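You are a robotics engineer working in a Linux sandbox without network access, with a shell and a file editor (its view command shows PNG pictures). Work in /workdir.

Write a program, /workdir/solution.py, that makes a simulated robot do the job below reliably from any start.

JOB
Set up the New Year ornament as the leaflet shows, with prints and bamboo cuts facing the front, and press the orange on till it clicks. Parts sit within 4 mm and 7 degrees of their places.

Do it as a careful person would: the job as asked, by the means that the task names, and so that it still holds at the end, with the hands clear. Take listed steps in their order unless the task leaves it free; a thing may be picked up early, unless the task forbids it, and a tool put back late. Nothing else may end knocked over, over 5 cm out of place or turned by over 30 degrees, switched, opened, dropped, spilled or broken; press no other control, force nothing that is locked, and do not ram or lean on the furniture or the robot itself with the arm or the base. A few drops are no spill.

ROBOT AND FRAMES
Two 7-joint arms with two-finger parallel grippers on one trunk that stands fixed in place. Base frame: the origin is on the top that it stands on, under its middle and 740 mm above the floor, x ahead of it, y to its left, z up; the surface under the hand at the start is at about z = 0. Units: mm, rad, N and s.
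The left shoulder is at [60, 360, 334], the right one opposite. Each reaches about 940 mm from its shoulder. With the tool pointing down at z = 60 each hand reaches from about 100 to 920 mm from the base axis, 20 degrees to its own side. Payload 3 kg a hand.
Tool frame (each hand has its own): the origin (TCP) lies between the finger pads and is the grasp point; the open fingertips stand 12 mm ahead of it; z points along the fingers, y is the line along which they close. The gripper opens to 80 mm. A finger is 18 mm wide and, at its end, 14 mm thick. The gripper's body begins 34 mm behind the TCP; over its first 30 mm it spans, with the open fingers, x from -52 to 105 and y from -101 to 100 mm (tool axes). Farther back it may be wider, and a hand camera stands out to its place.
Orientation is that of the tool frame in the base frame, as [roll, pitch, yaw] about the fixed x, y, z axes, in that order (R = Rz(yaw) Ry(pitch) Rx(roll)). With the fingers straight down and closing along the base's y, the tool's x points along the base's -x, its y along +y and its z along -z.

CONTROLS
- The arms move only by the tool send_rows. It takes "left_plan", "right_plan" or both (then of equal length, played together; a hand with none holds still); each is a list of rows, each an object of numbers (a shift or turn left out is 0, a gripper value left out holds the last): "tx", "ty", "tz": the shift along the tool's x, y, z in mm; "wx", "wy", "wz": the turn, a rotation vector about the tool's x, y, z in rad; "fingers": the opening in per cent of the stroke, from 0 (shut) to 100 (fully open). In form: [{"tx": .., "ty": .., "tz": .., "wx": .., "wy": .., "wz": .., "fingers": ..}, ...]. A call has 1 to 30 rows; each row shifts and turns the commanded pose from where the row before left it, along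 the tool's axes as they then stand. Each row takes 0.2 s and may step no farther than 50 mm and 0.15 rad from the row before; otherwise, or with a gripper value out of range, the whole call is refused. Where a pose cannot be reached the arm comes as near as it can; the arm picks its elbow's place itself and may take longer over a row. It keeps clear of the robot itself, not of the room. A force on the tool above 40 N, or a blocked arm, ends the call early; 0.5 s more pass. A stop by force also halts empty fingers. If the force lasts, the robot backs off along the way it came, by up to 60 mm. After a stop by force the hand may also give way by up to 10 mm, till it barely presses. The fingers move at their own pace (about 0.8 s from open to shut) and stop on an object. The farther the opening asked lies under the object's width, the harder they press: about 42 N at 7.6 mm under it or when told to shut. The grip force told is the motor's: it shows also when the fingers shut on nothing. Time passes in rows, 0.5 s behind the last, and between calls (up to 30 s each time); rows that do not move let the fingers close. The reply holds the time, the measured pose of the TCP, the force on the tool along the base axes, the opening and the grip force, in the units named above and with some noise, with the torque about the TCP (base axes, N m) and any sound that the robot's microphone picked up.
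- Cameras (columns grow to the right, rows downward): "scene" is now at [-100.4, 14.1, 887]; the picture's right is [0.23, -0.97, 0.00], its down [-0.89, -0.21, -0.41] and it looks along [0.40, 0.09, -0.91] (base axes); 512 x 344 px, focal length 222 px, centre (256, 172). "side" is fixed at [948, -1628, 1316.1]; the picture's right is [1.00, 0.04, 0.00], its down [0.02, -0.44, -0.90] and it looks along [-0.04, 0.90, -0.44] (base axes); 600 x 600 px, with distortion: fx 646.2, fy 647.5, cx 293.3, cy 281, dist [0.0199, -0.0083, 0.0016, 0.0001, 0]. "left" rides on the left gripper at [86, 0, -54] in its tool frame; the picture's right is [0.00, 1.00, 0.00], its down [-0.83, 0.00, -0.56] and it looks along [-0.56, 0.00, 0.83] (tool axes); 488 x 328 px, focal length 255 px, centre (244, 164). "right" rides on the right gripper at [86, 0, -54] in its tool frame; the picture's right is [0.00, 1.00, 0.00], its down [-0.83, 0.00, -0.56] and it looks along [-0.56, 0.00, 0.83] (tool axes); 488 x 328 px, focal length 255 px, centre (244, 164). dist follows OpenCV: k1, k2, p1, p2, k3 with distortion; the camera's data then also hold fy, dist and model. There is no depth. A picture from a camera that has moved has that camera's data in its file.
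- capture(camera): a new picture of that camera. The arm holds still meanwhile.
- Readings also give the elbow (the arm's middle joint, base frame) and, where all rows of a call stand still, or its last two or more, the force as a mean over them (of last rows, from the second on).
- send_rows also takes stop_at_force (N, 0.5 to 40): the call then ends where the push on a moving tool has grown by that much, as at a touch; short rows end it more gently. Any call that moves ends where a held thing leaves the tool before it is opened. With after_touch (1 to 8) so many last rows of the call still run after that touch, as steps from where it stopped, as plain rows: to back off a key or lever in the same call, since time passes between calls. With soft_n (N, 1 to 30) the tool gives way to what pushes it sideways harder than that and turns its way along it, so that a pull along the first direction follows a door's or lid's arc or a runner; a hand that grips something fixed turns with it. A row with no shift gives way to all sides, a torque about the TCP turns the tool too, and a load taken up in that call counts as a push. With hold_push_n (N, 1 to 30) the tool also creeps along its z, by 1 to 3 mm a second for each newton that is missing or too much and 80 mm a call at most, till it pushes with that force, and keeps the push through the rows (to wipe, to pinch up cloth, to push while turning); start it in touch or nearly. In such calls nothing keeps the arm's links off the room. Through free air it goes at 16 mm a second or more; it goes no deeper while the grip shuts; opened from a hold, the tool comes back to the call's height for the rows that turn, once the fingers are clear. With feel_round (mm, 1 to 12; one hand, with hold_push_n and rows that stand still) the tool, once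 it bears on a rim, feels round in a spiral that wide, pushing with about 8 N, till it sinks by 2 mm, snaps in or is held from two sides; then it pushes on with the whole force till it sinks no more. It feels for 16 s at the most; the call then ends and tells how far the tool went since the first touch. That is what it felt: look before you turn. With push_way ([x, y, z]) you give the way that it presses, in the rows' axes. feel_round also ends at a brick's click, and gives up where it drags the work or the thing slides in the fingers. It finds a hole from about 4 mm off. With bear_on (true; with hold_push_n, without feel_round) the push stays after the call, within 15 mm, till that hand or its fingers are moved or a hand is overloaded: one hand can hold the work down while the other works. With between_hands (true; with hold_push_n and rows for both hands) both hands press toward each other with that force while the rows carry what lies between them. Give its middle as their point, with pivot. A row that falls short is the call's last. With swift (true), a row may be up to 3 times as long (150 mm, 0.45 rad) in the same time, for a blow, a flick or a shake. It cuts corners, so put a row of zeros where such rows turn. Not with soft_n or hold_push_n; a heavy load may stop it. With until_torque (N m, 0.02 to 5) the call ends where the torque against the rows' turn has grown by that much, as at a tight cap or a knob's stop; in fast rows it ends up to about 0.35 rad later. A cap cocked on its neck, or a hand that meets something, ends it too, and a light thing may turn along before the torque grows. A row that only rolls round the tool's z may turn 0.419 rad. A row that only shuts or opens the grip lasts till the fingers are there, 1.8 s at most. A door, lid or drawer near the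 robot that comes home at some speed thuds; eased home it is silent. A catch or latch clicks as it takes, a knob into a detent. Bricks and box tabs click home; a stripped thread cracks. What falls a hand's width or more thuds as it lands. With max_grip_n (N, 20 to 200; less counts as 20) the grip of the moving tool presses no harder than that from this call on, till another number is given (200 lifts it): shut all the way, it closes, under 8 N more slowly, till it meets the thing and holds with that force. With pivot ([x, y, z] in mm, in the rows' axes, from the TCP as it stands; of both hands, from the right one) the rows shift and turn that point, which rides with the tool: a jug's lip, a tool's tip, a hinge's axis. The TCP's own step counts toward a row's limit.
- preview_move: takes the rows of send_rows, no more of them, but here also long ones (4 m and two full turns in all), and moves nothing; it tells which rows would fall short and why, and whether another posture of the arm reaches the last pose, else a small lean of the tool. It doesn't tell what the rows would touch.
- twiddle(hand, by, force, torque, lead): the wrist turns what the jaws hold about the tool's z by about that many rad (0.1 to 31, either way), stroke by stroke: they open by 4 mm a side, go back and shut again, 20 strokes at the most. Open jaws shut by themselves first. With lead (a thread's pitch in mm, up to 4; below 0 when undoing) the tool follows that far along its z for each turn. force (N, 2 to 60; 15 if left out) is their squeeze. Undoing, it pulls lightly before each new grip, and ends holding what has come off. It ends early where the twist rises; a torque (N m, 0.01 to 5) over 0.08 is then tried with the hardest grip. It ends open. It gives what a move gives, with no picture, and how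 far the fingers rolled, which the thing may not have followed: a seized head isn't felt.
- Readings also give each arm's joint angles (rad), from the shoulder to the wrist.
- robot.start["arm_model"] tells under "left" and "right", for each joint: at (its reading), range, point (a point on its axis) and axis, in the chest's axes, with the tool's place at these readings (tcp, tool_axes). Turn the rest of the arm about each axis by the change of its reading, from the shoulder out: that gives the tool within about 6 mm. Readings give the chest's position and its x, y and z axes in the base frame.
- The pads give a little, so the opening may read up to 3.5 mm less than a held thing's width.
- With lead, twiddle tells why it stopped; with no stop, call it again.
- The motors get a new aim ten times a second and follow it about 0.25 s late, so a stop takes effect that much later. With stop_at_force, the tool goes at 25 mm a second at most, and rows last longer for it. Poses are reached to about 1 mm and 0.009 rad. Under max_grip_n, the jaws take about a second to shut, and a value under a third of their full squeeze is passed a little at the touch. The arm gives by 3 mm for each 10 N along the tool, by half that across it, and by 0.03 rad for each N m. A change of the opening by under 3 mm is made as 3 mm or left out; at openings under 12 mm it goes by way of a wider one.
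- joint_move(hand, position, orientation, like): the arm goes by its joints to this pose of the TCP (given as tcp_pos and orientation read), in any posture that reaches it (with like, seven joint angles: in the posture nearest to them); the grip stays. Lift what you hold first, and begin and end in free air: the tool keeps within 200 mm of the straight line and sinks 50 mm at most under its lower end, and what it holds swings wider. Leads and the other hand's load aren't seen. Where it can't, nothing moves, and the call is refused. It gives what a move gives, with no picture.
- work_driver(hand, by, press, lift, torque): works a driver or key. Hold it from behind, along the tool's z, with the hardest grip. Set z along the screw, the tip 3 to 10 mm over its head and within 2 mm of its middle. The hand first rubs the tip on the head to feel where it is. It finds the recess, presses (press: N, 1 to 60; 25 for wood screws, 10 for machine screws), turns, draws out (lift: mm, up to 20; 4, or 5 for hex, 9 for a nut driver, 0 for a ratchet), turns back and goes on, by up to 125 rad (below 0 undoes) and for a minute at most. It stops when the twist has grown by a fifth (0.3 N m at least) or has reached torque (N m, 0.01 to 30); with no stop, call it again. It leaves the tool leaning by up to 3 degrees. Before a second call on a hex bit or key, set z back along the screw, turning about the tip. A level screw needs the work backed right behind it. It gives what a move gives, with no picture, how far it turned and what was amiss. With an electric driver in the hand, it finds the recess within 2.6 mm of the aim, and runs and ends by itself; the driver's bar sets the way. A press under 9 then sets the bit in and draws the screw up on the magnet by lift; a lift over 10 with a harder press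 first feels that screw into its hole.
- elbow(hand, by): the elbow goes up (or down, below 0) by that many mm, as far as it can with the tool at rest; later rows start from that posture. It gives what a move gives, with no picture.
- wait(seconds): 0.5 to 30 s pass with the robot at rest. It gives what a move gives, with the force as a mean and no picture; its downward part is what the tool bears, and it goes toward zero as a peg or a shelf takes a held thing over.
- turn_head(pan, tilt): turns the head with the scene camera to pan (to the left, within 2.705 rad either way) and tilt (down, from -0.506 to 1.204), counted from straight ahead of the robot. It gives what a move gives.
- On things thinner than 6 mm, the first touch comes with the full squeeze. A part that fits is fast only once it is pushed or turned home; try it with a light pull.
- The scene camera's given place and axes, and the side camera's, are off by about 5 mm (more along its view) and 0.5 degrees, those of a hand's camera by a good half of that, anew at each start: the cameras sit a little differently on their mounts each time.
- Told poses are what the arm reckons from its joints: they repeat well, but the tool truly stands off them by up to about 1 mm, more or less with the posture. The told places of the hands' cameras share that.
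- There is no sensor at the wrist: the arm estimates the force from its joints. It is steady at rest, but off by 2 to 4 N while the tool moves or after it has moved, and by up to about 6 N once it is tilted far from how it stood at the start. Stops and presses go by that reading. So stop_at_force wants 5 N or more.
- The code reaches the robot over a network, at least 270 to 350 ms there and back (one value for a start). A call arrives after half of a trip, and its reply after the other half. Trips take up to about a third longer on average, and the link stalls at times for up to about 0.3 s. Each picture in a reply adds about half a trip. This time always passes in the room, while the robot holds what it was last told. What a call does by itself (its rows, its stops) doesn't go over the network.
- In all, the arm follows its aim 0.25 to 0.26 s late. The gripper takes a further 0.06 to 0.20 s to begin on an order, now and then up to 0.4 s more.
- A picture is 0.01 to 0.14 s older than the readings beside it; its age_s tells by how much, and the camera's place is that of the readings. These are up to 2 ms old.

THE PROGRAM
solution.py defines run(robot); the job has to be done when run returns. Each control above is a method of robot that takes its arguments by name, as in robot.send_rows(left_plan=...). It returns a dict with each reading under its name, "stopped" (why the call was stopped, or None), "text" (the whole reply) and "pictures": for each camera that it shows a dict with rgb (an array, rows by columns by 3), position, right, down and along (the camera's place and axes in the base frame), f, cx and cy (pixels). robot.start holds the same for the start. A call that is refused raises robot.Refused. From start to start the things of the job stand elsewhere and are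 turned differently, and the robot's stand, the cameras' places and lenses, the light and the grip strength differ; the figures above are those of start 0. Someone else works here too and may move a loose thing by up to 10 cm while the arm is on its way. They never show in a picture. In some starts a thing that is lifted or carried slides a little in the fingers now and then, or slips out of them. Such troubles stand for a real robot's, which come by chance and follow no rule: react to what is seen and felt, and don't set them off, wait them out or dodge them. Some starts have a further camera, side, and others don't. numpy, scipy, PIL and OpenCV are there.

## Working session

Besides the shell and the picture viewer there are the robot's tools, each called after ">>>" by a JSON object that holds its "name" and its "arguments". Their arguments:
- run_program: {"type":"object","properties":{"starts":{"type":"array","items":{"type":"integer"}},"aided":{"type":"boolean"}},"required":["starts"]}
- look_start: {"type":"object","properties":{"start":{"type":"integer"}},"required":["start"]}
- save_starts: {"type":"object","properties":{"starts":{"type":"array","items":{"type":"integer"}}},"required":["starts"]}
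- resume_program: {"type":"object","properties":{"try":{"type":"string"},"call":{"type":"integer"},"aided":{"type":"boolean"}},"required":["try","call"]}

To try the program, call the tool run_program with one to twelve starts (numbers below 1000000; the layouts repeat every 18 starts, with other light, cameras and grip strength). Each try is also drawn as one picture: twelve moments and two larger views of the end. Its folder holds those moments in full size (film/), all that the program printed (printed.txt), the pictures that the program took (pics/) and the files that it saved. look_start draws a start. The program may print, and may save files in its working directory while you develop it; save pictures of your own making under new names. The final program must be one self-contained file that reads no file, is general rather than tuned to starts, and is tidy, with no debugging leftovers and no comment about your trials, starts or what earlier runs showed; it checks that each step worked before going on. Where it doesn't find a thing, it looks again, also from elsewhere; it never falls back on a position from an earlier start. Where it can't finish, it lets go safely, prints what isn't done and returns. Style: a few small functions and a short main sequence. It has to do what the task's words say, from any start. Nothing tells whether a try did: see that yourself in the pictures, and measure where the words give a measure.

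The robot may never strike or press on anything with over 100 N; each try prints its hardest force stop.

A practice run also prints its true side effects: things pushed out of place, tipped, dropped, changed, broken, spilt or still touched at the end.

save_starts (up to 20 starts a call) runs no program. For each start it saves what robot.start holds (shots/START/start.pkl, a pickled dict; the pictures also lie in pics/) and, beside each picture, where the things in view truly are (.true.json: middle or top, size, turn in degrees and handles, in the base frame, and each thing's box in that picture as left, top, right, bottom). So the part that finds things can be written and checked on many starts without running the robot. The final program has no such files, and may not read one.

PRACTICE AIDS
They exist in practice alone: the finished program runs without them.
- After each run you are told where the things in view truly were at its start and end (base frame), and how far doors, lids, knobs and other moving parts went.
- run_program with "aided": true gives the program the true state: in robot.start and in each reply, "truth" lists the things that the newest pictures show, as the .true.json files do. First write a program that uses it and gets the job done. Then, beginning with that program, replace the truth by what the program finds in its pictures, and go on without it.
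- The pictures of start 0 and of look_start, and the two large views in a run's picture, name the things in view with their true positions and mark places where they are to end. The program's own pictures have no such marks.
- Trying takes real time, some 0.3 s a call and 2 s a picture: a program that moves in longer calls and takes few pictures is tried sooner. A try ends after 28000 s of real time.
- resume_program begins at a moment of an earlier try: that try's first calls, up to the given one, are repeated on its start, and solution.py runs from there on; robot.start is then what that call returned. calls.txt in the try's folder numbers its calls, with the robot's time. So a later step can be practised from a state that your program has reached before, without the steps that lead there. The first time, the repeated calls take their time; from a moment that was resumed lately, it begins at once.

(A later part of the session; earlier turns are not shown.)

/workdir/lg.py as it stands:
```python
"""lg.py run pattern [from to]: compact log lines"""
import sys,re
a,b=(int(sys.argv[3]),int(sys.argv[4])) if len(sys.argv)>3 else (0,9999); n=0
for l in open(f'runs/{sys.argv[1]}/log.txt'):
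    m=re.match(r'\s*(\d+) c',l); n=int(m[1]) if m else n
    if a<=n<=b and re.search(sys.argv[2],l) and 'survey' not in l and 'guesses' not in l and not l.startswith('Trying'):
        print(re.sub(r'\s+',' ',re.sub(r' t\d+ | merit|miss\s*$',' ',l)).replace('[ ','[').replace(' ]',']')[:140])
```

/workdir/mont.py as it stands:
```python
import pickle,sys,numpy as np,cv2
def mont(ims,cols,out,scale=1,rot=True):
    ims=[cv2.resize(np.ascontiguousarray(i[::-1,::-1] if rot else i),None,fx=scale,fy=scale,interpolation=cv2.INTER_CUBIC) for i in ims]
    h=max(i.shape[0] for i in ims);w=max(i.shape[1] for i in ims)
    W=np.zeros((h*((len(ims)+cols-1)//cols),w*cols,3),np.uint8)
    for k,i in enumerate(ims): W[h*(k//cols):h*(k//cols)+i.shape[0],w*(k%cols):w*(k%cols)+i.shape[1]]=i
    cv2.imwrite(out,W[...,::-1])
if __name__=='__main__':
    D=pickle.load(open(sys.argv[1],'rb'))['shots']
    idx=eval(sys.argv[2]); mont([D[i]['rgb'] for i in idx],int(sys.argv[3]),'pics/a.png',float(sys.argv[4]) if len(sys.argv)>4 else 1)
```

```bash
cd /workdir && cat src/c_parts.py src/b_shape.py
```

```text
# ---------------------------------------------------------------- the things

PAD, BIRCH = (55, 55, 55), (215, 199, 160)
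TABLE, BLACK, INK, WHITE, PAPER = (190, 165, 125), (51, 51, 51), (58, 52, 46), (209, 210, 206), (205, 206, 203)
GOLD, BRASS, GILT, RED, ORANGE = (190, 155, 72), (74, 58, 30), (210, 164, 77), (185, 60, 55), (195, 116, 48)
WOOD, BEECH, DIM_WOOD, BROWN = (187, 168, 130), (160, 133, 97), (128, 113, 86), (140, 110, 75)
STRAW, ROPE, CREAM, SHADE = (160, 134, 85), (85, 72, 44), (196, 186, 153), (82, 68, 50)
GREEN, PINE, LEAF, CUT, PITH = (75, 129, 62), (46, 62, 43), (58, 95, 54), (218, 215, 172), (180, 172, 122)
GREY, KHAKI, OCHRE, SEPIA, BLUSH = (90, 89, 89), (155, 140, 95), (105, 82, 45), (95, 80, 68), (232, 201, 196)
UPRIGHT = pose(turn=(np.pi / 2, 0, 0))
LEAN = pose((0, -96.3, 0), (62 * DEG, 0, 0))
POLES = ((0, 6, 92), (-5.3, -3.1, 74), (5.3, -3.1, 60))
RINGS = ((-100, 18, 19), (100, 18, 19), (80, -50, 17))
BOARD_TOP, BOARD_CORNERS = 14, np.c_[rect(138, 82), [8] * 4]
ALL_ROUND, ACROSS, ALONG = range(0, 360, 10), (0, 180), (90, 270)


class Kind:
    """A mesh, its blocks, and its holds: (point, width, headings of the hand, dislike).

    `period` is the turn in degrees after which it looks the same, 0 for a round thing; `yaws` are the ways
    it may face."""

    def __init__(self, name, skins, blocks, holds=(), period=360, yaws=None):
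        self.name, self.skins, self.blocks, self.holds, self.period = name, skins, blocks, holds, period
        self.shape, self.yaws = Shape(*skins), np.array(yaws or range(0, period or 1, 15)) * DEG

    def resting(self, axes):
        """The poses in which the thing, turned so, just touches the floor with its middle over the origin."""
        lowest = (axes[..., 2, :] @ self.shape.corners.T).min(-1)
        return frame(axes, -axes @ self.shape.middle * [1, 1, 0] - lowest[..., None] * Z)


def joined(members):
    """One kind for a group of (kind, pose). It stands for the first of them."""
    skins = [(apply(T, points), colours) for kind, T in members for points, colours in kind.skins]
    return Kind(members[0][0].name, skins, []) if members[1:] else members[0][0]


def clips(y, low, high, side, top):
    return [slab(rect(10, 1.7), low, high, side, top, flat(x, y + k)) for x in (-60, 60) for k in (-4.8, 4.8)]


def turned(colour, radii, heights):
    """A round thing with a dark hole under it, as wide as the first radius."""
    hole = (0, 8, np.multiply(colour, 0.2)), (radii[0] - 1.2, 8, np.multiply(colour, 0.45))
    return lathe(*hole, *[(r, z, colour) for r, z in zip(radii, heights)], n=40)


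def pole(x, y, z):
    outer, inner = circle(5.3, 16), circle(3.3, 16)
    return loft((outer, 28, GREEN), (outer, z + 1.6 * outer[:, 1], CUT), (inner, z + 1.6 * inner[:, 1], PITH),
                (inner * 0, z, PITH), at=flat(x, y))


def label(r, half_angle, low, high, colour):
    """A patch on the barrel's front."""
    return loft(*[(-np.vstack([arc(r, half_angle, 9), arc(15, half_angle, 9)[::-1]]), z, colour) for z in (low, high)])


def greeting():
    """The two signs on the plaque."""
    half = np.array([(5.6, 16.4), (5.6, 22.3), (8, 21), (9.3, 23), (6, 26.2), (9, 26.5), (9, 29), (7.6, 29.3), (8, 34.8)])
    strokes = [np.vstack([half, half[::-1] * [-1, 1]]), [(-5, 55.8), (-3.6, 57.5), (-7.4, 60.9), (-8.9, 59.2)],
               rect(6, 6.5) + [2.5, 54], rect(8.5, 1.25) + [0.5, 43.45], rect(1.3, 5.05) + [-5.5, 49.75]]
    gaps = [rect(1.3, 4) + [0.4, 54.7], rect(0.95, 4.15) + [5.05, 53.75]]
    return [decal(line, 2.6, INK, UPRIGHT) for line in strokes] + [decal(line, 2.7, BIRCH, UPRIGHT) for line in gaps]


def sketch(x, y, size, board, screen=None):
    """One of the leaflet's drawings of the board, perhaps with the screen on it."""
    corners = np.array([[-39, -3], [23, -17], [40, 3], [-24, 17], [-16, 10], [32, 2], [32, 35], [-16, 44]]) * size + [x, y]
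    return [decal(corners[:4], 0.1, board, LEAN)] + [decal(corners[4:], 0.2, screen, LEAN) for _ in range(bool(screen))]


def hold_on_poles(heading):
    across = spin(Z, heading * DEG)[:, 1]
    offsets = np.array(POLES) @ across
    middle = 56 * Z + across * (offsets.max() + offsets.min()) / 2
    return middle, np.ptp(offsets) + 10.4, [heading], (heading % 60 > 0) / 2


BOARD = Kind('board', [
    slab(rect(137.8, 81.8), -1, 13, BLACK), slab(octagon(22.8, 5), 14, 21, BLACK), *clips(70, 14, 31, BRASS, GOLD),
    *[tube(circle(r + 2), circle(r), 14, 22, BRASS, GOLD, BRASS, flat(x, y)) for x, y, r in RINGS],
    tube(rect(16.5, 6), rect(14.4, 3.9), 14, 26, BRASS, GOLD, BRASS, flat(-80, -52)),
    *[slab(rect(2.5, 6.4), 14, 26.5, BRASS, GOLD, flat(x, 70)) for x in (-103.5, 103.5)]],
    [block(138, 82, 0, 14), block(23, 23, 0, 21), block(106, 7, 0, 32, flat(0, 70)), block(17, 6, 0, 27, flat(-80, -52)),
     *[drum(r + 2, 0, 22, flat(x, y)) for x, y, r in RINGS]], [((0, 0, 27.5), 45.6, ACROSS + ALONG, 0)])
HOLDER = Kind('holder', [
    slab(rect(130, 45), 0, 8, BEECH, (175, 148, 109)), *clips(30, 8, 28, BEECH, BEECH),
    tube(rect(9.5, 5.5), rect(7.3, 3.4), 8, 26, BEECH, BEECH, DIM_WOOD, flat(-50, -30)),
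    tube(rect(16.5, 6), rect(14.4, 3.9), 8, 22, BEECH, BEECH, DIM_WOOD, flat(60, -30))],
    [block(130, 45, 0, 8), block(70, 7, 0, 28, flat(0, 30)), block(10, 6, 0, 26, flat(-50, -30)),
     block(17, 6, 0, 22, flat(60, -30))])
LEAFLET = Kind('leaflet', [
    slab(rect(210, 148.5) + [0, 151.5], -1.5, 0, PAPER, at=LEAN), *sketch(-149, 220, 1.08, BLACK),
    *sketch(-50, 207, 0.83, GREY, OCHRE), *sketch(149, 207, 0.85, GREY, KHAKI), *sketch(-27, 37, 1.29, BLACK, OCHRE),
    *sketch(49, 120, 1, GREY, KHAKI), *sketch(150, 120, 1, GREY, KHAKI), *sketch(-152, 32, 1, GREY, KHAKI),
    *[decal(rect(a, b) + [x, y], 0.1, colour, LEAN) for x, y, a, b, colour in (
        (126, 49.5, 57, 34.5, BLACK), (-144, 130, 42, 31, KHAKI), (-43, 126, 43, 27, KHAKI), (60, 228, 38, 21, KHAKI),
        (48, 197, 46, 9, GREY))], decal(octagon(21, 7) + [126, 49], 0.2, KHAKI, LEAN)],
    [block(215, 152, -60, 6, LEAN @ flat(0, 150)), block(215, 60, 0, 170, flat(0, 45))], yaws=range(-135, -40, 10))
FOOT = Kind('foot', [
    tube(octagon(27, 7.6), octagon(24.5, 6.2), 0, 44, WOOD, WOOD, DIM_WOOD), slab(octagon(24.5, 6.2), 0, 0.2, SHADE),
    *[slab(circle(7, 16) + [0, 22], 26, 27.1, SHADE, at=flat(yaw=k * np.pi / 2) @ UPRIGHT) for k in range(4)]],
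    [block(27, 27, 0, 44, corner=8)], [((0, 0, 30), 54, ACROSS + ALONG, 0)], period=90)
SCREEN = Kind('screen', [
    slab(rect(99.9, 1.9), 0, 124.9, SEPIA, INK), decal(rect(97.7, 60) + [0, 62.4], 2, GILT, UPRIGHT),
    decal(circle(12.2, 16) + [64.3, 102.2], 2.1, RED, UPRIGHT)],
    [block(100, 2, 0, 125)], [((-32, 0, 106), 4, [0], 0), ((32, 0, 106), 4, [180], 0), ((0, 0, 106), 4, ACROSS, 3)])
TRAY = Kind('tray', [
    loft((octagon(0, 0), 0, WOOD), (octagon(22.8, 5), 0, DIM_WOOD), (octagon(22.8, 5), 7.3, DIM_WOOD),
         (octagon(26, 6), 7.3, WOOD), (octagon(50, 16), 7.3, WOOD), (octagon(50, 16), 25, WOOD),
         (octagon(47, 14.2), 25, DIM_WOOD), (octagon(47, 14.2), 11, BEECH), (octagon(0, 0), 11, BEECH)),
    lathe((45, 11.2, RED), (38, 11.2, WHITE), (0, 11.2, WHITE), n=4), slab(circle(6, 16), 11, 21.5, WOOD, at=flat(0, -5)),
    tube(rect(9.5, 5.5), rect(7.35, 3.45), 11, 29, (135, 50, 45), RED, (110, 35, 35), flat(0, 38))],
    [block(50, 50, 8, 25, corner=22, wall=3), block(50, 50, 8, 11, corner=22), drum(6, 0, 21.5, flat(0, -5)),
     block(9.5, 5.5, 11, 29, flat(0, 38)), block(22.8, 22.8, 0, 8, corner=8)],
    [((0, -5, 25.5), 12, ALL_ROUND, 0.5), ((0, -48.5, 25.5), 3, ACROSS, 0), ((-48.5, 0, 25.5), 3, ALONG, 0),
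     ((48.5, 0, 25.5), 3, ALONG, 0), ((0, 0, -2), 45.6, ACROSS + ALONG, 10)])
LARGE = Kind('large mochi', [
    turned(WHITE, (7.7, 22, 26.9, 29, 28, 26.9, 23.6, 17.9, 10, 5, 5, 4, 0),
           (0, 0, 1.8, 6.5, 14.4, 18.7, 22.6, 25.2, 25.7, 25.7, 32.2, 33.8, 33.8))],
    [drum(29, 0, 26), drum(5, 0, 34)], [((0, 0, 20), 58, ALL_ROUND, 0)], period=0)
FAN = Kind('fan', [
    slab(np.vstack([[0, 40], arc(56, 58 * DEG) + [0, 50]]), -1.6, 1.6, RED, at=UPRIGHT), slab(rect(5.9, 2), 0, 50, INK),
    slab(circle(11, 16) + [0, 89], 1, 1.7, GILT, at=UPRIGHT)],
    [block(6, 2, 0, 60), block(30, 1.5, 55, 106), block(48, 1.5, 68, 96)],
    [((0, 0, 88), 3, ACROSS, 0), ((0, 0, 37), 12, ALONG, 10)])
SMALL = Kind('small mochi', [
    turned(WHITE, (6.7, 17.6, 21.1, 22.9, 22.1, 21.1, 18.5, 14.2, 8, 3.5, 3.5, 2.5, 0),
           (0, 0, 1.8, 5.5, 12.2, 15.6, 18.7, 20.9, 21.2, 21.2, 27.6, 29, 29))],
    [drum(23, 0, 22), drum(4, 0, 29)], [((0, 0, 17), 46, ALL_ROUND, 0)], period=0)
FRUIT = Kind('orange', [
    turned(ORANGE, (4.7, 7.6, 11.2, 14.1, 15.5, 14.7, 12.6, 9, 3.6, 0), (0, 0, 2.5, 6.1, 11, 15.9, 19.6, 22.7, 24.4, 24.5))],
    [drum(15, 0, 25)], [((0, 0, 16.5), 30, ALL_ROUND, 0)], period=0)
FRUIT.shape.colours[FRUIT.shape.faces[..., 2].min(1) > 24] = LEAF  # without edges, as it may point any way
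TUB = Kind('tub', [
    lathe((0, 0, STRAW), (16.9, 0, STRAW), (17.2, 12.1, ROPE), (17.2, 15.5, STRAW), (17.2, 25.1, ROPE),
          (17.2, 28.5, STRAW), (17.1, 33.8, STRAW), (13.7, 33.8, ROPE), (12.8, 5, (46, 37, 23)), (0, 5, ROPE))],
    [drum(17, 0, 34)], [((0, 0, 30), 34, ALL_ROUND, 0)], period=0)
BAMBOO = Kind('bamboo', [slab(circle(11.5), 0, 28, PINE), *[pole(*p) for p in POLES]],
              [drum(11.5, 0, 36), *[drum(5.2, 0, z + 8, flat(x, y)) for x, y, z in POLES]],
              [hold_on_poles(heading) for heading in ALL_ROUND])
BARREL = Kind('barrel', [
    lathe((0, 0, CREAM), (14.8, 0, CREAM), (15.9, 10, BROWN), (15.9, 11.8, CREAM), (16.2, 21, CREAM),
          (15.5, 32.7, BROWN), (15.5, 34.7, CREAM), (15, 36, CREAM), (0, 36, CREAM)),
    label(16.4, 36 * DEG, 12.8, 32.2, RED), label(16.6, 21 * DEG, 17, 28.5, BLUSH)],
    [drum(16, 0, 36)], [((0, 0, 30), 32, ALL_ROUND, 0)])
PLAQUE = Kind('plaque', [slab(rect(12.9, 2.5), 0, 66, BIRCH, WOOD), *greeting()],
              [block(13, 2.5, 0, 66)], [((0, 0, 52), 26, ALONG, 0), ((0, 0, 52), 5, ACROSS, 0)])
PADS = Kind('open pads', [slab(rect(9, 4.5), -5.5, 9.1, PAD, at=flat(y=y)) for y in (-44.5, 44.5)], [])
SLOTS = {SCREEN: flat(0, 30, 8), FAN: flat(-50, -30, 8), PLAQUE: flat(60, -30, 8)}
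SHEETS = SCREEN, FAN  # they cannot stand by themselves


class Node:
    """A pose within a parent's; a fit to pictures may adjust it."""

    def __init__(self, T=np.eye(4), parent=None):
        self.T, self.parent = T, parent

    def chain(self):
        return (self.parent.chain() if self.parent else []) + [self]

    def world(self):
        return self.parent.world() @ self.T if self.parent else self.T

    def attach(self, parent, T=None):
        """Hands it to another parent, at the given pose in the base frame or where it is."""
        T = self.world() if T is None else T
        self.parent, self.T = parent, inv(parent.world()) @ T if parent else T


class Thing(Node):
    def __init__(self, kind, T=np.eye(4), parent=None):
        super().__init__(T, parent)
        self.kind, self.shape, self.name, self.lost = kind, kind.shape, kind.name, False

    def blocks(self):
        return [(self.world() @ T, *rest) for T, *rest in self.kind.blocks]

    def centre(self):
        return apply(self.world(), self.shape.middle)

    def standing(self):
        """Whether it is in its place or upright on the table."""
        return bool(self.parent) or self.T[2, 2] > np.cos(4 * DEG) and self.T[2, 3] < 4
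# ---------------------------------------------------------------- meshes and blocks

def circle(r, n=32):
    a = np.arange(n) * 2 * np.pi / n
    return r * np.c_[np.cos(a), np.sin(a)]


def arc(r, half_angle, n=13):
    """Points on a circle, left and right of its top."""
    a = np.linspace(half_angle, -half_angle, n)
    return r * np.c_[np.sin(a), np.cos(a)]


def rect(a, b):
    return np.array([[a, -b], [a, b], [-a, b], [-a, -b]], float)


def octagon(half, cut):
    corner = np.array([[half, half - cut], [half - cut, half]])
    return np.vstack([corner @ spin(Z, k * np.pi / 2)[:2, :2].T for k in range(4)])


def loft(*rows, at=np.eye(4)):
    """A skin over rows of (outline, height, colour up to the next outline), running out, up and in."""
    points = np.array([np.c_[line, np.broadcast_to(z, len(line))] for line, z, _ in rows])
    return apply(at, points), np.array([colour for _, _, colour in rows[:-1]], float)


def lathe(*rows, at=np.eye(4), n=32):
    return loft(*[(circle(r, n), z, colour) for r, z, colour in rows], at=at)


def slab(line, low, high, side, top=None, at=np.eye(4)):
    top, hub = top or side, line * 0 + line.mean(0)
    return loft((hub, low, side), (line, low, side), (line, high, top), (hub, high, top), at=at)


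def decal(line, z, colour, at):
    line = np.array(line, float)
    return loft((line, z, colour), (line * 0 + line.mean(0), z, colour), at=at)


def tube(outer, inner, low, high, side, top, inside, at=np.eye(4)):
    rows = (outer, low, side), (outer, high, top), (inner, high, inside), (inner, low, top), (outer, low, top)
    return loft(*rows, at=at)


def cast(faces, rays):
    """The nearest triangle along each ray from the origin, and 1 / its depth (0 for a miss)."""
    if not len(faces):
        return np.zeros(len(rays), int), np.zeros(len(rays))
    solve = np.linalg.inv(faces).transpose(2, 0, 1).astype(np.float32)
    a, b, c = rays.astype(np.float32) @ solve.transpose(0, 2, 1)
    nearness = (a + b + c) * (np.minimum(np.minimum(a, b), c) >= 0)
    return nearness.argmax(1), nearness.max(1)


class Shape:
    """Coloured triangles, the edges that may show in a picture, and dots spread over the surface."""
    SIDES = unit(np.delete(grid(*[(-1, 0, 1)] * 3), 13, 0))

    def __init__(self, *skins):
        faces, colours, ends, sides, marked = [], [], [], [], []
        for points, colour in skins:
            ahead = np.roll(points, -1, 1)
            normal = unit(np.cross(ahead[1:] - points[:-1], points[1:] - ahead[:-1]))
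            for corners in ((points[:-1], ahead[:-1], ahead[1:]), (points[:-1], ahead[1:], points[1:])):
                faces.append(np.stack(corners, 2).reshape(-1, 3, 3))
                colours.append(np.repeat(colour, points.shape[1], 0))
            change = np.r_[True, (colour[1:] != colour[:-1]).any(1), True]
            padded = np.concatenate([normal[:1], normal, normal[-1:]])
            ends += [np.stack([points, ahead], 2), np.stack([points[:-1], points[1:]], 2)]
            sides += [np.stack([padded[:-1], padded[1:]], 2), np.stack([np.roll(normal, 1, 1), normal], 2)]
            marked += [np.repeat(change, points.shape[1]), np.zeros(normal[..., 0].size, bool)]
        faces, colours = np.concatenate(faces), np.concatenate(colours)
        span = np.cross(faces[:, 1] - faces[:, 0], faces[:, 2] - faces[:, 0]) / 2
        real = norm(span) > 1e-6
        self.faces, self.colours, self.normals = faces[real], colours[real], unit(span[real])
        self.ends, self.sides = (np.concatenate([a.reshape(-1, 2, 3) for a in part]) for part in (ends, sides))
        self.marked = np.concatenate(marked) | (dot(self.sides[:, 0], self.sides[:, 1]) < 0.75)
        self.corners = np.unique(self.faces.reshape(-1, 3).round(1), axis=0)
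        self.middle = (self.corners.min(0) + self.corners.max(0)) / 2
        self.radius = norm(self.corners - self.middle).max()
        self.scatter(norm(span[real]))

    def scatter(self, areas, n=1500):
        """Spreads the dots evenly, and notes for each of SIDES which of them the shape does not hide from there."""
        a, b, c = np.outer([0.8191725, 0.6710436, 0.5497005], np.arange(n) + 0.5) % 1
        which = np.searchsorted(np.cumsum(areas), a * areas.sum())
        self.dots = np.einsum('cn,nck->nk', [1 - b ** 0.5, b ** 0.5 * c, b ** 0.5 * (1 - c)], self.faces[which])
        self.dot_faces, self.area, self.shown = which, areas.sum(), np.zeros((len(self.SIDES), n), bool)
        for side, shown in zip(self.SIDES, self.shown):
            eye = self.middle + 6 * self.radius * side
            faces, rays = self.faces - eye, self.dots - eye
            nearness = cast(faces[dot(self.normals, faces[:, 0]) < -1e-3], rays)[1]
            shown[:] = (nearness < 1 + 0.05 / norm(rays)) | (abs(dot(self.normals[which], unit(rays)) - 0.1) < 0.2)

    def lit(self, faces, rise):
        """The faces' colours under light from above, where their normals rise by so much."""
        return self.colours[faces] * (1 - (1 - rise[..., None]) * [0.31, 0.365, 0.44])


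def block(a, b, low, high, at=np.eye(4), corner=0, wall=1000):
    """Something to keep clear of: a box of half sizes a and b, perhaps with round corners or hollow."""
    return at @ flat(z=(low + high) / 2), np.array([a, b, (high - low) / 2]), corner, wall


def drum(r, low, high, at=np.eye(4)):
    return block(r, r, low, high, at, corner=r)


def clearance(spheres, blocks, floor=0, far=50):
    """Least distance of each set of balls from the blocks and a level floor, up to `far`."""
    centres, radii = spheres.reshape(-1, 4)[:, :3], spheres.reshape(-1, 4)[:, 3]
    least = np.minimum(centres[:, 2] - radii - floor, far)
    low = np.flatnonzero(centres[:, 2] - radii < far + max([T[2, 3] + abs(T[2, :3]) @ h for T, h, _, _ in blocks] + [0]))
    for T, half, corner, wall in blocks:
        near = low[norm(centres[low] - T[:3, 3]) - radii[low] < norm(half) + far]
        x, y, z = (abs((centres[near] - T[:3, 3]) @ T[:3, :3]) - half + [corner, corner, 0]).T
        side = np.where((x > 0) & (y > 0), np.hypot(x, y), np.maximum(x, y)) - corner
        side = np.maximum(side, -side - wall)
        distance = np.where((side > 0) & (z > 0), np.hypot(side, z), np.maximum(side, z))
        least[near] = np.minimum(least[near], distance - radii[near])
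    return least.reshape(spheres.shape[:-1]).min(-1)
```

```bash
cd /workdir && cat src/g_find.py
```

```text
# ---------------------------------------------------------------- finding the things

ON_TABLE = leeway(10, 15, lift=0.05, tilt=0.02)
CLEAR = 0.88  # the merit from which a thing counts as seen
EVERYWHERE = np.array([[20, -700], [800, 740]])
FIRST = operator.itemgetter(0)


def likeness(shots, kind, poses, dots=1500):
    return sum(np.array(shot.likeness(kind, poses, dots)) for shot in shots)


def merit(shots, thing, things, lenience=0):
    """How well the pictures bear a thing out, by its edges and, less, by its colours."""
    (score,), (area,) = likeness(shots, thing.kind, thing.world()[None])
    share, count = support(shots, [thing], things, lenience)
    return share * count / (count + 15) + min(score / (area + 50), 2) / 4 * (1 - lenience)


def peaks(poses, scores, count, distance, angle=np.pi, axes=(0,)):
    """The best poses that differ from each other, in place or by the way that one of these axes points."""
    best = []
    for k in np.argsort(-scores)[:5000]:
        alike = [poses[best, :3, axis] @ poses[k, :3, axis] >= np.cos(angle) for axis in axes]
        if len(best) < count and not np.all([norm(poses[best, :3, 3] - poses[k, :3, 3]) < distance, *alike], 0).any():
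            best.append(k)
    return poses[best]


def climb(shots, kind, poses, moves):
    """Takes each pose to where the colours match best, by ever smaller shares of the moves about its middle."""
    moves, middle = np.diag(moves * [1, 1, 1, 1, 1, kind.period > 0])[moves > 0], flat(*kind.shape.middle)
    moves, poses, scores = np.vstack([np.zeros(6), moves, -moves]), poses.copy(), np.zeros(len(poses))
    for scale, dots in ((0.6, 500), (0.3, 1000), (0.12, 1500)):
        steps, moving = middle @ pose(*np.split(moves * scale, 2, 1)) @ inv(middle), np.arange(len(poses))
        for _ in range(8):
            near = poses[moving, None] @ steps
            found = likeness(shots, kind, near.reshape(-1, 4, 4), dots)[0].reshape(len(near), -1)
            poses[moving], scores[moving] = near[np.arange(len(near)), found.argmax(1)], found.max(1)
            moving = moving[found.argmax(1) > 0]
            if not len(moving):
                break
    return poses, scores


def level_moves(step, degrees):
    return np.array([step, step, 0, 0, 0, degrees * DEG])


def odd_spots(shots, things, area, step, levels, rests):
    """Each of the rests on each spot where the pictures show something unknown, on the table or a known thing."""
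    spots = grid(*(np.arange(low, high, step) for low, high in area.T), np.add(levels, 8))
    spots = spots[(np.nansum([shot.strangeness(spots) - 0.8 for shot in shots], 0) > 0) & on_table(shots[0].table, spots)]
    blocks = MAST + [b for thing in things for b in thing.blocks()]
    borne = clearance(balls(0, spots - 10 * Z)[:, None], blocks) < 0
    spots = spots[borne & (clearance(balls(5, spots)[:, None], blocks, -np.inf) >= 0)]
    return (flat(*(spots - 8 * Z).T)[:, None] @ rests).reshape(-1, 4, 4)


def settle(shots, thing, things):
    """Turns a standing thing to where it fits the pictures best. Gives its merit."""
    kind, tried = thing.kind, []
    poses, scores = climb(shots, kind, flat(*thing.world()[:3, 3], kind.yaws), level_moves(4, 8))
    starts = peaks(poses, scores, 4, np.inf, min(kind.period / 6, 25) * DEG)
    for T, reaches in [(T, (4, 2.5, 1.5)) for T in starts] + [(starts[0], (12, 8, 6, 4, 2.5, 1.5))]:
        thing.attach(thing.parent, T)
        fit(shots, [thing], things, {thing: ON_TABLE}, reaches)
        tried.append((merit(shots, thing, things), thing.T))
    best, thing.T = max(tried, key=FIRST)
    return best


def standing(shots, kind, things, area):
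    """Matches, each with its merit, for a thing that stands on the table between two corners."""
    step, wide = np.clip(kind.shape.radius / 5, 5, 20), np.ptp(kind.shape.corners[:, :2], axis=0).max() > 50
    poses = odd_spots(shots, things, area, step, [0], flat(yaw=kind.yaws[:None if wide else 1]))
    if len(poses):
        poses = peaks(poses, likeness(shots, kind, poses, 60 + int(kind.shape.radius))[0], 10, 4 * step, 40 * DEG)
        for T in peaks(*climb(shots, kind, poses, level_moves(step, 15)), 3, kind.shape.radius):
            match = Thing(kind, T)
            yield settle(shots, match, things + [match]), match


def unlikelihood(match, things):
    """What speaks against a pose: that it reaches into known things, or that it touches nothing."""
    dots = carried(match.T, balls(0, match.shape.dots[:400]))
    room = clearance(dots[:, None], [b for thing in things for b in thing.blocks()])
    return 2 * np.mean(room < -3) + max(room.min() - 5, 0) / 20


def fallen(shots, kind, things, area):
    """The same for a thing that lies in any way, perhaps on another. The foot is alike from both ends."""
    turns = grid(range(0, 360, 20), range(0, 91 if kind is FOOT else 181, 45), range(0, kind.period or 1, 45))
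    heading, tilt, roll = turns[(turns[:, 1] % 180 > 0) | (turns[:, 2] == 0)].T * DEG
    rests, step = kind.resting(spin(Z, heading) @ spin(X, tilt) @ spin(Z, roll)), np.clip(kind.shape.radius / 5, 6, 20)
    poses, axes = odd_spots(shots, things, area, step, range(0, 120, 5), rests), (0, 2) if kind.period else (2,)
    if len(poses):
        poses = peaks(poses, likeness(shots, kind, poses, 120)[0], 80, 3 * step, 35 * DEG, axes)
        for T in peaks(*climb(shots, kind, poses, leeway(step, 20)), 20, 12, 25 * DEG, axes):
            match = Thing(kind, T)
            fit(shots, [match], things + [match], {match: leeway(4, 10)}, (4, 3, 2, 1.5))
            yield merit(shots, match, things + [match]) - unlikelihood(match, things), match


def matches(shots, searches, things, area):
    """What the searches (way, kind) find besides the known things."""
    for shot in shots:
        shot.set_backdrop(things)
    for search, kind in searches if shots else ():
        yield from search(shots, kind, things, area)


def evidence(shots, match, things):
    """How much of the pictures a match explains, with some favour for one that stands."""
    trial = Thing(match.kind, match.T)
    fit(shots, [trial], things + [trial], {trial: leeway(1, 0.1)}, (2.5, 1.5))
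    share, count = support(shots, [trial], things + [trial])
    amount = count * (1.5 * share - 0.5) + likeness(shots, trial.kind, trial.T[None])[0, 0] / 20
    return amount + 0.18 * abs(amount) * match.standing()


def two_views(cell, thing, distances):
    """Pictures of a thing's place from its front and from another side."""
    spot = thing.centre()
    shots = cell.look(spot, distances, (15, 30), lambda towards: 3 * towards @ thing.world()[:3, 1], subjects=[thing])
    way = sum(unit((shot.camera()[:3, 3] - spot) * [1, 1, 0]) for shot in shots) + 0 * X
    return shots + cell.look(spot, distances, (25, 40), lambda towards: 3 * (towards @ way) ** 2, subjects=[thing])


def examine(cell, match, searches, things):
    """Looks at a match from close by. Gives the merit of what it turns out to be, and that."""
    shots = two_views(cell, match, (220, 280, 340, 450))
    found = list(matches(shots, searches, things, match.centre()[:2] + [[-50], [50]]))
    score, match = max(found, key=lambda pair: evidence(shots, pair[1], things), default=(0, match))
    LOG('examine %s %.2f %s' % (match.name, score, match.T[:3, 2:].T.ravel()), cell, None, None)
    return score, match


def find(cell, shots, searches, things, near=None):
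    """The pose of a thing. What is not clear or may have fallen is examined, and the hands look elsewhere.

    The longer nothing better turns up, the less will do."""
    name, examined = searches[0][1].name, []
    needed = {LEAFLET.name: 0.6, BOARD.name: 0.75, HOLDER.name: 0.8}.get(name, CLEAR)
    spots = grid((220, 500), (-450, -150, 150, 450), [0])
    if near is not None:
        spots = [near, *sorted(spots, key=lambda spot: norm(spot - near))]
    for looks, spot in enumerate([*spots, *spots]):
        doubtful = []
        for score, match in matches(shots, searches, things, EVERYWHERE):
            if score > 1 and near is None:
                return match.T
            if score > needed - 0.4 and all(norm(match.centre() - other.centre()) > 40 for _, other in examined):
                doubtful.append((score, match))
        if doubtful:
            score, match = max(doubtful, key=FIRST)
            LOG('find %s %.2f %s' % (name, score, match.T[:3, 2:].T.ravel()), cell, None, None)
            if score > needed and near is None:
                return match.T
            examined.append(examine(cell, match, searches, things))
        if examined and max(examined, key=FIRST)[0] > needed - 0.35 * min(looks / 12, 1) ** 2:
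            return max(examined, key=FIRST)[1].T
        way = unit(np.r_[DICE.normal(size=2), 0])
        shots = shots[-2:] + cell.look(spot, (400, 470), (15, 30), lambda towards: 3 * towards @ way)
    raise Trouble(f'the {name} is nowhere to be seen')


def seen(cell, shots, thing):
    """The merit of a thing where it is believed to be. All the others become the pictures' backdrop."""
    for shot in shots:
        shot.set_backdrop([other for other in cell.things if other is not thing])
    return merit(shots, thing, cell.things)


def best_fit(cell, shots, thing, base, guesses):
    """Fits a part and its base from each guess (pose, leeways). The first holds unless another is clearly better.

    They are compared with lenience, as the hand shades the part. Gives the merit of the best."""
    common = {shot.stance: leeway(0.7, 0.1) for shot in shots} | {base: leeway(0.3, 0.3, 0.01, 0.01)}
    common[base.chain()[0]] = leeway(1.5, 0.7, 0.01, 0.01)
    seen(cell, shots, thing)
    before, merits, results = {node: node.T for node in [*common, *thing.chain()]}, [], []
    for T, loose in guesses:
        for node in before:
            node.T = T if node is thing else before[node]
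        fit(shots, [thing, *base.chain()], cell.things, common | loose, (6, 4, 3, 2, 1.5, 1.5))
        merits.append(sum(merit([shot], thing, cell.things, 0.45) for shot in shots))
        results.append({node: node.T for node in before})
    LOG('guesses %s' % np.round(np.array(merits) * 100), cell, None, None)
    for node, T in results[np.argmax([merits[0] + 0.12, *merits[1:]])].items():
        node.T = T
    return merit(shots, thing, cell.things)


def measure(cell, shots, thing):
    """Fits a part that has been let go; a flat one may lean in its slot. Gives its merit."""
    guesses = [(thing.T @ pose(Y * lean / 3, X * lean * DEG), {thing: leeway(1.5, 3, tilt=1.5)})
               for lean in ((0, -3, 3) if thing.kind in SLOTS else (0,))]
    return best_fit(cell, shots, thing, thing.parent or cell.board, guesses)


def shifted(cell, shots, base):
    """Whether the pictures show that the board or the holder is no longer about where it was."""
    before = base.T
    fit(shots, [base], cell.things, {base: leeway(2, 1)})
    (share, count), base.T = support(shots, [base], cell.things), before
    return count > 100 and share < 0.25


def find_again(cell, thing, doubtful=None):
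    """Looks for a thing that was moved or has fallen. What it bears comes along, the doubtful part only perhaps."""
    for _ in range(2 * bool(thing.parent)):
        shots = two_views(cell, thing, (200, 260, 340))
        if measure(cell, shots, thing) > 0.55:
            thing.lost = False
            return
        if shifted(cell, shots, thing.chain()[0]):
            find_again(cell, thing.chain()[0], thing)
    group = [thing] + [other for other in cell.things if thing in other.chain()[:-1]]
    guises = [joined([(part.kind, inv(thing.world()) @ part.world()) for part in group if part is not left_out])
              for left_out in dict.fromkeys([None, doubtful])]
    searches = list(itertools.product([standing] if thing in (cell.board, cell.holder) else [standing, fallen], guises))
    others, near = [other for other in cell.things if other not in group], thing.centre() * [1, 1, 0]
    thing.attach(None, find(cell, two_views(cell, thing, (350, 420)), searches, others, near))
    thing.lost = False
    LOG('found again', cell, thing, [])


def front_view(cell, thing):
    back = thing.world()[:3, 1]
    return cell.look(thing.centre(), (190, 230, 270), (40, 50), lambda towards: 4 * towards @ back, subjects=[thing])


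def from_front(shots, thing):
    """Those of the pictures that show a thing's front."""
    return [shot for shot in shots if unit(shot.camera()[:3, 3] - thing.centre()) @ thing.world()[:3, 1] < -0.33]


def study(cell, thing):
    """Makes out from close by which way a standing thing faces."""
    shots = []
    for _ in range(4):
        shots += front_view(cell, thing)
        if not shots or seen(cell, shots, thing) < 0.2 or settle(shots, thing, cell.things) < 0.7:
            raise Lost(thing)
        LOG('study', cell, thing, shots)
        if from_front(shots, thing):
            return


def learn_table(cell, shots):
    """Takes each camera's colour balance and the table's outline from the first pictures."""
    top = []
    for arm in cell.arms:
        points, colours = map(np.vstack, zip(*[shot.bare_table() for shot in shots if shot.arm is arm]))
        table = np.median(colours[(points[:, 0] > 50) & (abs(points[:, 1]) < 450)], 0)
        pads = np.median([shot.pad_colour() for shot in shots if shot.arm is arm], 0)
        arm.gain = np.float32(table / TABLE if table.max() < 248 else pads / PAD)
        top.append(points[agreement(tint(colours / arm.gain), tint(table / arm.gain)) > -1, :2])
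    cells, counts = np.unique(np.vstack(top) // 30, axis=0, return_counts=True)
    cell.table = ConvexHull(cells[counts > 2] * 30 + 15).equations
    for shot in shots:
        shot.balance()
        shot.table = cell.table


def overview(cell):
    """Pictures of the whole table from high up."""
    shots, cell.floor = [], ABOVE_ALL
    for arm in cell.arms:
        arm.gain = np.ones(3, np.float32)
        cell.grip(arm, 80)
        cell.reach(arm, flat(z=max(0, 380 - arm.aim[2, 3])) @ arm.aim)
    for arm in cell.arms:
        cell.park(arm)
    for arm in cell.arms:
        side = np.sign(arm.points[0, 1])
        for x, y in ((180, 100), (330, 500), (540, 300), (440, -60)):
            shots += cell.look([x, side * y, 0], (470, 520), (0, 15, 30), lambda towards: -8 * towards[:, 2], [arm])
        cell.park(arm)
    if len({shot.arm for shot in shots}) < 2:
        raise Trouble('a hand gets no view of the table')
    learn_table(cell, shots)
    return shots


def calibrate(cell, board, shots):
    """Finds how the cameras sit on the hands, from their own pads and from views of the board all round.

    These views are added to the shots."""
    pads, close = Thing(PADS, flat(z=5000)), [copy.copy(shot) for shot in shots]  # apart from all else
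    for shot in close:
        shot.stance = pads
    for arm in cell.arms:
        ways = np.zeros((1, 3))
        for tilt in (0, 40, 40, 50):
            for shot in cell.look(board.T[:3, 3], (250, 290), [tilt], lambda w: 3 * np.maximum(w @ ways.T, 0).sum(1), [arm]):
                shots.append(shot)
                ways = np.vstack([ways, unit((shot.camera() - board.T)[:3, 3] * [1, 1, 0]) * (tilt > 0)])
        cell.park(arm)
    loose = {board: leeway(4, 2, 0.05, 0.02), **{arm.mount: leeway(4, 0.5) for arm in cell.arms}}
    fit(shots, [board], cell.things, loose, (5, 4, 3, 2))
    loose |= {shot.stance: leeway(0.5, 0.07) for shot in shots}
    fit(shots + close, [board, pads], cell.things + [pads], loose, (7, 5, 3, 2, 1.5, 1.5))


def survey(cell):
    """Finds every thing on the table."""
    things = cell.things = []
    shots = overview(cell)
    board = cell.board = Thing(BOARD, find(cell, shots, [(standing, BOARD)], things))
    things.append(board)
    loose = {board: leeway(8, 3, 0.05, 0.02), **{arm.mount: leeway(4, 0.5) for arm in cell.arms}}
    fit(shots, [board], things, loose, (6, 4, 3, 2, 1.5))
    filled = joined([(HOLDER, flat()), *SLOTS.items()])
    holder = cell.holder = Thing(HOLDER, find(cell, shots, [(standing, filled)], things))
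    things += [holder] + [Thing(kind, T, holder) for kind, T in SLOTS.items()]
    cell.leaflet = Thing(LEAFLET, find(cell, shots, [(standing, LEAFLET)], things))
    things.append(cell.leaflet)
    cell.floor = FREE_AIR
    calibrate(cell, board, shots)
    fit(shots, things[1:5], things, {holder: ON_TABLE})
    for kind in (TRAY, FOOT, LARGE, SMALL, FRUIT, BAMBOO, BAMBOO, BARREL, TUB, TUB):
        things.append(Thing(kind, find(cell, shots, [(standing, kind)], things)))
    LOG('survey', cell, None, [])
```

```bash
cd /workdir && cat t34.py ed.py mkresume.py build.py; python lg.py 033_start127 "mochi|TROUBLE|stopped|heard" 50 80 | cut -c1-200
```

```text
"""a mock robot that follows orders exactly, with vision replaced by the truth: tests the logic and the planner"""
from lib import *
import traceback
LAY=pickle.load(open('layouts.pkl','rb'))
class Mock:
    class Refused(Exception): pass
    def __init__(s,start):
        s.start=start; s.r={k:v for k,v in start.items()}; s.r['stopped']=None; s.n=0
    def tool(s,side): return frame(Rotation.from_euler('xyz',s.r[side+'_orientation']).as_matrix(),s.r[side+'_tcp_pos'])
    def set(s,side,T,q):
        s.r[side+'_orientation']=Rotation.from_matrix(T[:3,:3]).as_euler('xyz'); s.r[side+'_tcp_pos']=T[:3,3]; s.r[side+'_joint angles']=q
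    def wait(s,**k): return s.r
    def joint_move(s,hand,position,orientation,like):
        s.n+=1; s.set(hand,frame(Rotation.from_euler('xyz',orientation).as_matrix(),position),np.array(like)); return s.r
    def send_rows(s,**k):
        side='left' if 'left_plan' in k else 'right'; T=s.tool(side); arm=s.cell.arms[side=='right']; q=np.array(s.r[side+'_joint angles']); s.n+=1
        for row in k[side+'_plan']:
            if 'tx' in row:
                T=T@pose([row[a] for a in('tx','ty','tz')],[row[a] for a in('wx','wy','wz')]); Q=arm.postures(T); d=np.nan_to_num(norm(Q-q),nan=9)
                if d.min()<1: q=Q[d.argmin()]
                elif not s.n==getattr(s,'told',0) and '-j' in sys.argv: s.told=s.n; print('   jump',side,T[:3,3])
            if 'fingers' in row: s.r[side+'_gripper_width']=row['fingers']*.8 or s.width
        s.r['heard']='snap' if 'hold_push_n' in k else ''
        s.set(side,T,q); return s.r
def LOG(what,cell,t,shots,seat=None):
    if any(w in what for w in('TROUBLE','aside','shift')) or VERBOSE and 'gripped' in what: print('  ',t and t.name,what,flush=True)
S.LOG=LOG; VERBOSE='-v' in sys.argv
class NoShot:
    def __init__(s,arm): s.arm=arm; s.T=arm.tool@arm.mount.T
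    def camera(s): return s.T
S.Cell.shoot=lambda self,*arms:[NoShot(a) for a in arms]
S.find_again=lambda cell,thing,*a:setattr(thing,'lost',False); S.shifted=lambda *a:False; S.fit=lambda *a,**k:None; S.seen=S.measure=S.settle=lambda *a:1; S.support=lambda *a:(1,1); S.watch=lambda *a:[]
_seize=S.seize
def seize(cell,pick,force): cell.robot.width=pick.width; _seize(cell,pick,force)
S.seize=seize
_route=S.Cell.route
def route(self,arm,goal):
    t0=time.time()
    try: way=_route(self,arm,goal)
    except NoWay: way=None
    if '-r' in sys.argv and (way is None or len(way)>2):
        r,self.robot=self.robot,None; pickle.dump((self,arm.side,goal,way is None),open('routes/%d_%d.pkl'%(n,r.n),'wb')); self.robot=r
    if way is None: raise NoWay('no clear way')
    return way
S.Cell.route=route
S.Kind.__reduce__=lambda k:(kind_named,(k.name,))
for n in [] if __name__!="__main__" else [int(a) for a in sys.argv[1:] if a[0]!='-']:
    robot=Mock(pickle.load(open(f'shots/{n}/start.pkl','rb'))); t0=time.time()
    def survey(cell):
        robot.cell=cell; cell.things=true_things(LAY[n%18]); cell.floor=FREE_AIR
        cell.board,cell.holder,cell.leaflet=[[t for t in cell.things if t.kind is k][0] for k in(BOARD,HOLDER,LEAFLET)]
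        for t in cell.things:
            if t.kind in SLOTS: t.attach(cell.holder)
        for a in cell.arms: cell.hop(a,PARKED)
    S.survey=survey; print('layout',n,flush=True)
    try: S.run(robot)
    except Exception: traceback.print_exc()
    print('   %d moves, %.0f s'%(robot.n,time.time()-t0),flush=True)
def sub(f,a,b):
    f='/workdir/'+f; s=open(f).read(); assert a in s,(f,a); open(f,'w').write(s.replace(a,b,1))
def between(f,a,b,new):
    """replaces from the start of a up to the start of b (None: the end)"""
    f='/workdir/'+f; s=open(f).read(); i=s.index(a); j=len(s) if b is None else s.index(b,i+1); open(f,'w').write(s[:i]+new+s[j:])
"""mkresume.py run snap first_seat [python edits on `things`]: builds a solution.py that goes on from a logged state"""
from lib import *
import base64,subprocess
run,n,first=sys.argv[1],int(sys.argv[2]),int(sys.argv[3]); D=pickle.load(open(f'runs/{run}/s%03d.pkl'%n,'rb')); cams={}
for f in sorted(glob.glob(f'runs/{run}/s[0-9]*.pkl'))[:40]:
    for r in pickle.load(open(f,'rb'))['shots']: cams[r['side']]=(r['mount'].tolist(),r['gain'].tolist()); table=r['table'].tolist()
st=pickle.load(open('shots/%d/start.pkl'%(int(run.split('start')[1])%18),'rb'))
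state=dict(things=[(a,b.tolist()) for a,b in D['things']],cams=cams,table=table,model=json.loads(json.dumps(st['arm_model'],default=lambda a:a.tolist())))
open('dev_resume.py','w').write('''_STATE=%r
def survey(cell):
    K={k.name:k for k in (BOARD,HOLDER,LEAFLET,FOOT,SCREEN,TRAY,LARGE,FAN,SMALL,FRUIT,TUB,BAMBOO,BARREL,PLAQUE)}
    things=cell.things=[Thing(K[a],np.array(b)) for a,b in _STATE['things']]
    %s
    cell.board,cell.holder,cell.leaflet=things[0],things[1],things[5]; cell.floor=FREE_AIR; cell.table=np.array(_STATE['table'])
    for a in cell.arms: a.mount.T,a.gain=np.array(_STATE['cams'][a.side][0]),np.float32(_STATE['cams'][a.side][1])
    for t in things[2:5]:
        if slot_seat(cell,t).taken(): t.attach(cell.holder)
    for s in leaflet_steps(things)[:%d]: s.thing.attach(s.base); assert s.taken(),s.thing.name
def make_room(cell): pass
_run1=run
def run(robot):
    pics={s:robot.capture(camera=s)['pictures'][s] for s in ('left','right')}
    robot.start=dict(robot.wait(seconds=.5),pictures=pics,arm_model=_STATE['model']); _run1(robot)
'''%(state,sys.argv[4] if sys.argv[4:] else 'pass',first))
subprocess.run('python build.py dev_log.py dev_resume.py',shell=True)
for i,(a,b) in enumerate(D['things']): print(i,a,b[:3,3].round())
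"""python build.py [dev.py ...]: joins src/*.py (and any dev files) into solution.py"""
import glob,sys
parts=[open(f).read().strip('\n') for f in sorted(glob.glob('/workdir/src/*.py'))+sys.argv[1:]]
text='\n\n\n'.join(parts)+'\n'
if len(sys.argv)==1: text=''.join(l for l in text.splitlines(True) if not l.lstrip().startswith('LOG('))
open('/workdir/solution.py','w').write(text)
 57 c348 small mochi take 1.32 l0.96/91 
 58 c351 small mochi take 1.17 l0.73/171 
 59 c354 small mochi take 1.03 l0.57/229 
 60 c355 small mochi gripped left 44.9 of 46.0 pitch -20 cost 12 
 TROUBLE the small mochi is not where it was c358 
 find small mochi 0.72 [-0. -0. 1. 644.2 273.2 0.] 
 stopped: joint_move stopped (left hand): orce on l passed its limit at 40 N (the readings are from 
 TROUBLE the left arm was stopped (left hand): the force on the tool passed its limit at 40 N (the readings are from after the stop); the co
 find small mochi 0.68 [-0. 0. 1. 719.8 269.5 -0.] 
 examine small mochi -0.32 [0.7 0.2 0.7 708.2 203.8 39.9] 
 find small mochi 0.68 [-0.5 0.2 0.8 707.6 292.9 7.8] 
 examine small mochi -0.10 [0.5 -0.3 -0.8 683. 275.5 48.4] 
 find small mochi 0.73 [-0. 0. 1. 704.8 226.5 0.] 
 examine small mochi -0.06 [0.4 0.6 0.7 695. 153.6 31.] 
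 find small mochi 0.76 [1. 0.2 -0.2 660.3 400.9 22.5] 
 examine small mochi 0.33 [-0.8 0.1 0.6 719.8 332.6 28.] 
 find small mochi 0.95 [-0. 0. 1. 636.7 620.4 -0.] 
 examine small mochi 1.33 [0. 0. 1. 635.4 620.8 0.2] 
 61 c432 small mochi found again 
 62 c436 small mochi take 1.36 l0.99/98 
 63 c439 small mochi take 1.26 l0.84/137 
 64 c442 small mochi take 0.89 l0.89/45 
 65 c443 small mochi gripped left 44.9 of 46.0 pitch -30 cost 6 
 66 c452 small mochi watch 0.31 l1.00/16 miss [0.5 112.1 0.2 0.] slip [-0. 0. -0. 0. 0. 0.] 
 67 c459 small mochi watch 1.13 l0.70/166 r0.56/36 miss [0.5 27.7 0.2 0.] slip [0. 0. -0. -0. -0. 0.] 
 68 c463 small mochi watch 1.08 l0.64/168 r0.53/36 miss [0.1 11.9 0.2 0.] slip [0. 0. -0. -0. -0. 0.] 
 69 c465 small mochi inserted False [-1.2 -3.2 1.4] 
 70 c468 small mochi watch 1.14 l0.64/180 r0.95/38 miss [0.4 1.1 0.2 0.] slip [-0. 0. 0. -0. -0.1 0.] 
 71 c474 small mochi verify 1.05 l0.57/199 r0.76/72 miss [0.2 0.4 0.4 0.] 
 heard: snap 
```

```bash
cd /workdir && grep -n "TROUBLE the left arm" runs/033_start127/log.txt | cut -c1-420; grep survey runs/033_start127/log.txt | cut -c1-110 | head -7; sed -n 356,385p runs/033_start127/calls.txt | tr '\n' ';'; ls runs/033_start127/pics | grep png | sed -n 85,110p | tr '\n' ' '; cat pv.py; grep -B3 -A1 "stopped: joint" runs/033_start127/log.txt | cut -c1-300
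```

```text
119:        TROUBLE the left arm was stopped (left hand): the force on the tool passed its limit at 40 N (the readings are from after the stop); the commanded pose is now the measured one c367
  1 c80 t437 survey board [345.2 164.    0. ] -99 
  1 c80 t437 survey holder [ 530.2 -182.3    0. ] -75 
  1 c80 t437 survey screen [ 559.2 -174.5    8. ] -75 
  1 c80 t437 survey fan [ 488.3 -141.8    8. ] -75 
  1 c80 t437 survey plaque [ 516.8 -248.     8. ] -75 
  1 c80 t437 survey leaflet [  60.8 -458.5    0. ] -90 
  1 c80 t437 survey tray [225.7 422.    0. ] 59 
356 704.0 s wait;357 704.4 s capture;358 717.7 s joint_move;359 719.8 s joint_move;360 723.9 s joint_move;361 727.7 s joint_move;362 729.8 s joint_move;363 731.3 s wait;364 731.6 s capture;365 733.5 s joint_move;366 735.1 s joint_move;367 736.5 s wait;368 736.8 s capture;369 748.9 s joint_move;370 750.6 s joint_move;371 752.0 s wait;372 752.3 s capture;373 755.0 s joint_move;374 756.4 s wait;375 756.8 s capture;376 763.8 s joint_move;377 765.6 s joint_move;378 767.0 s wait;379 767.3 s capture;380 785.1 s joint_move;381 788.1 s joint_move;382 789.5 s wait;383 789.8 s capture;384 794.0 s joint_move;385 795.4 s wait;376_left.png 381_right.png 382_left.png 392_left.png 395_left.png 398_left.png 406_left.png 410_left.png 417_left.png 421_left.png 426_left.png 429_left.png 433_left.png 438_left.png 441_left.png 445_left.png 450_left.png 454_left.png 458_left.png 463_left.png 466_left.png 472_left.png 478_left.png 481_left.png 485_left.png 489_left.png """pv.py run from to [cols scale]: the program's pictures between two picture numbers, as pics/a.png"""
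import sys,glob,cv2,numpy as np
from mont import mont
run,a,b=sys.argv[1],int(sys.argv[2]),int(sys.argv[3]); ims=[]
for f in sorted(glob.glob(f'runs/{run}/pics/*.png'),key=lambda f:int(f.split('/')[-1].split('_')[0])):
    n=int(f.split('/')[-1].split('_')[0])
    if a<=n<=b:
        im=np.ascontiguousarray(cv2.imread(f)[::-1,::-1,::-1]); cv2.putText(im,f.split('/')[-1][:-4],(4,20),0,0.7,(255,0,255),2); ims.append(im)
mont(ims,int(sys.argv[4]) if len(sys.argv)>4 else 4,'pics/a.png',float(sys.argv[5]) if len(sys.argv)>5 else 0.8,rot=False)
        TROUBLE the small mochi is not where it was c358
Trying again, as the small mochi is not where it was.
        find small mochi 0.72 [ -0.   -0.    1.  644.2 273.2   0. ] 
    stopped: joint_move stopped (left hand): orce on  l passed its limit at 40 N (the readings are from
        TROUBLE the left arm was stopped (left hand): the force on the tool passed its limit at 40 N (the readings are from after the stop); the commanded pose is now the measured one c367
```

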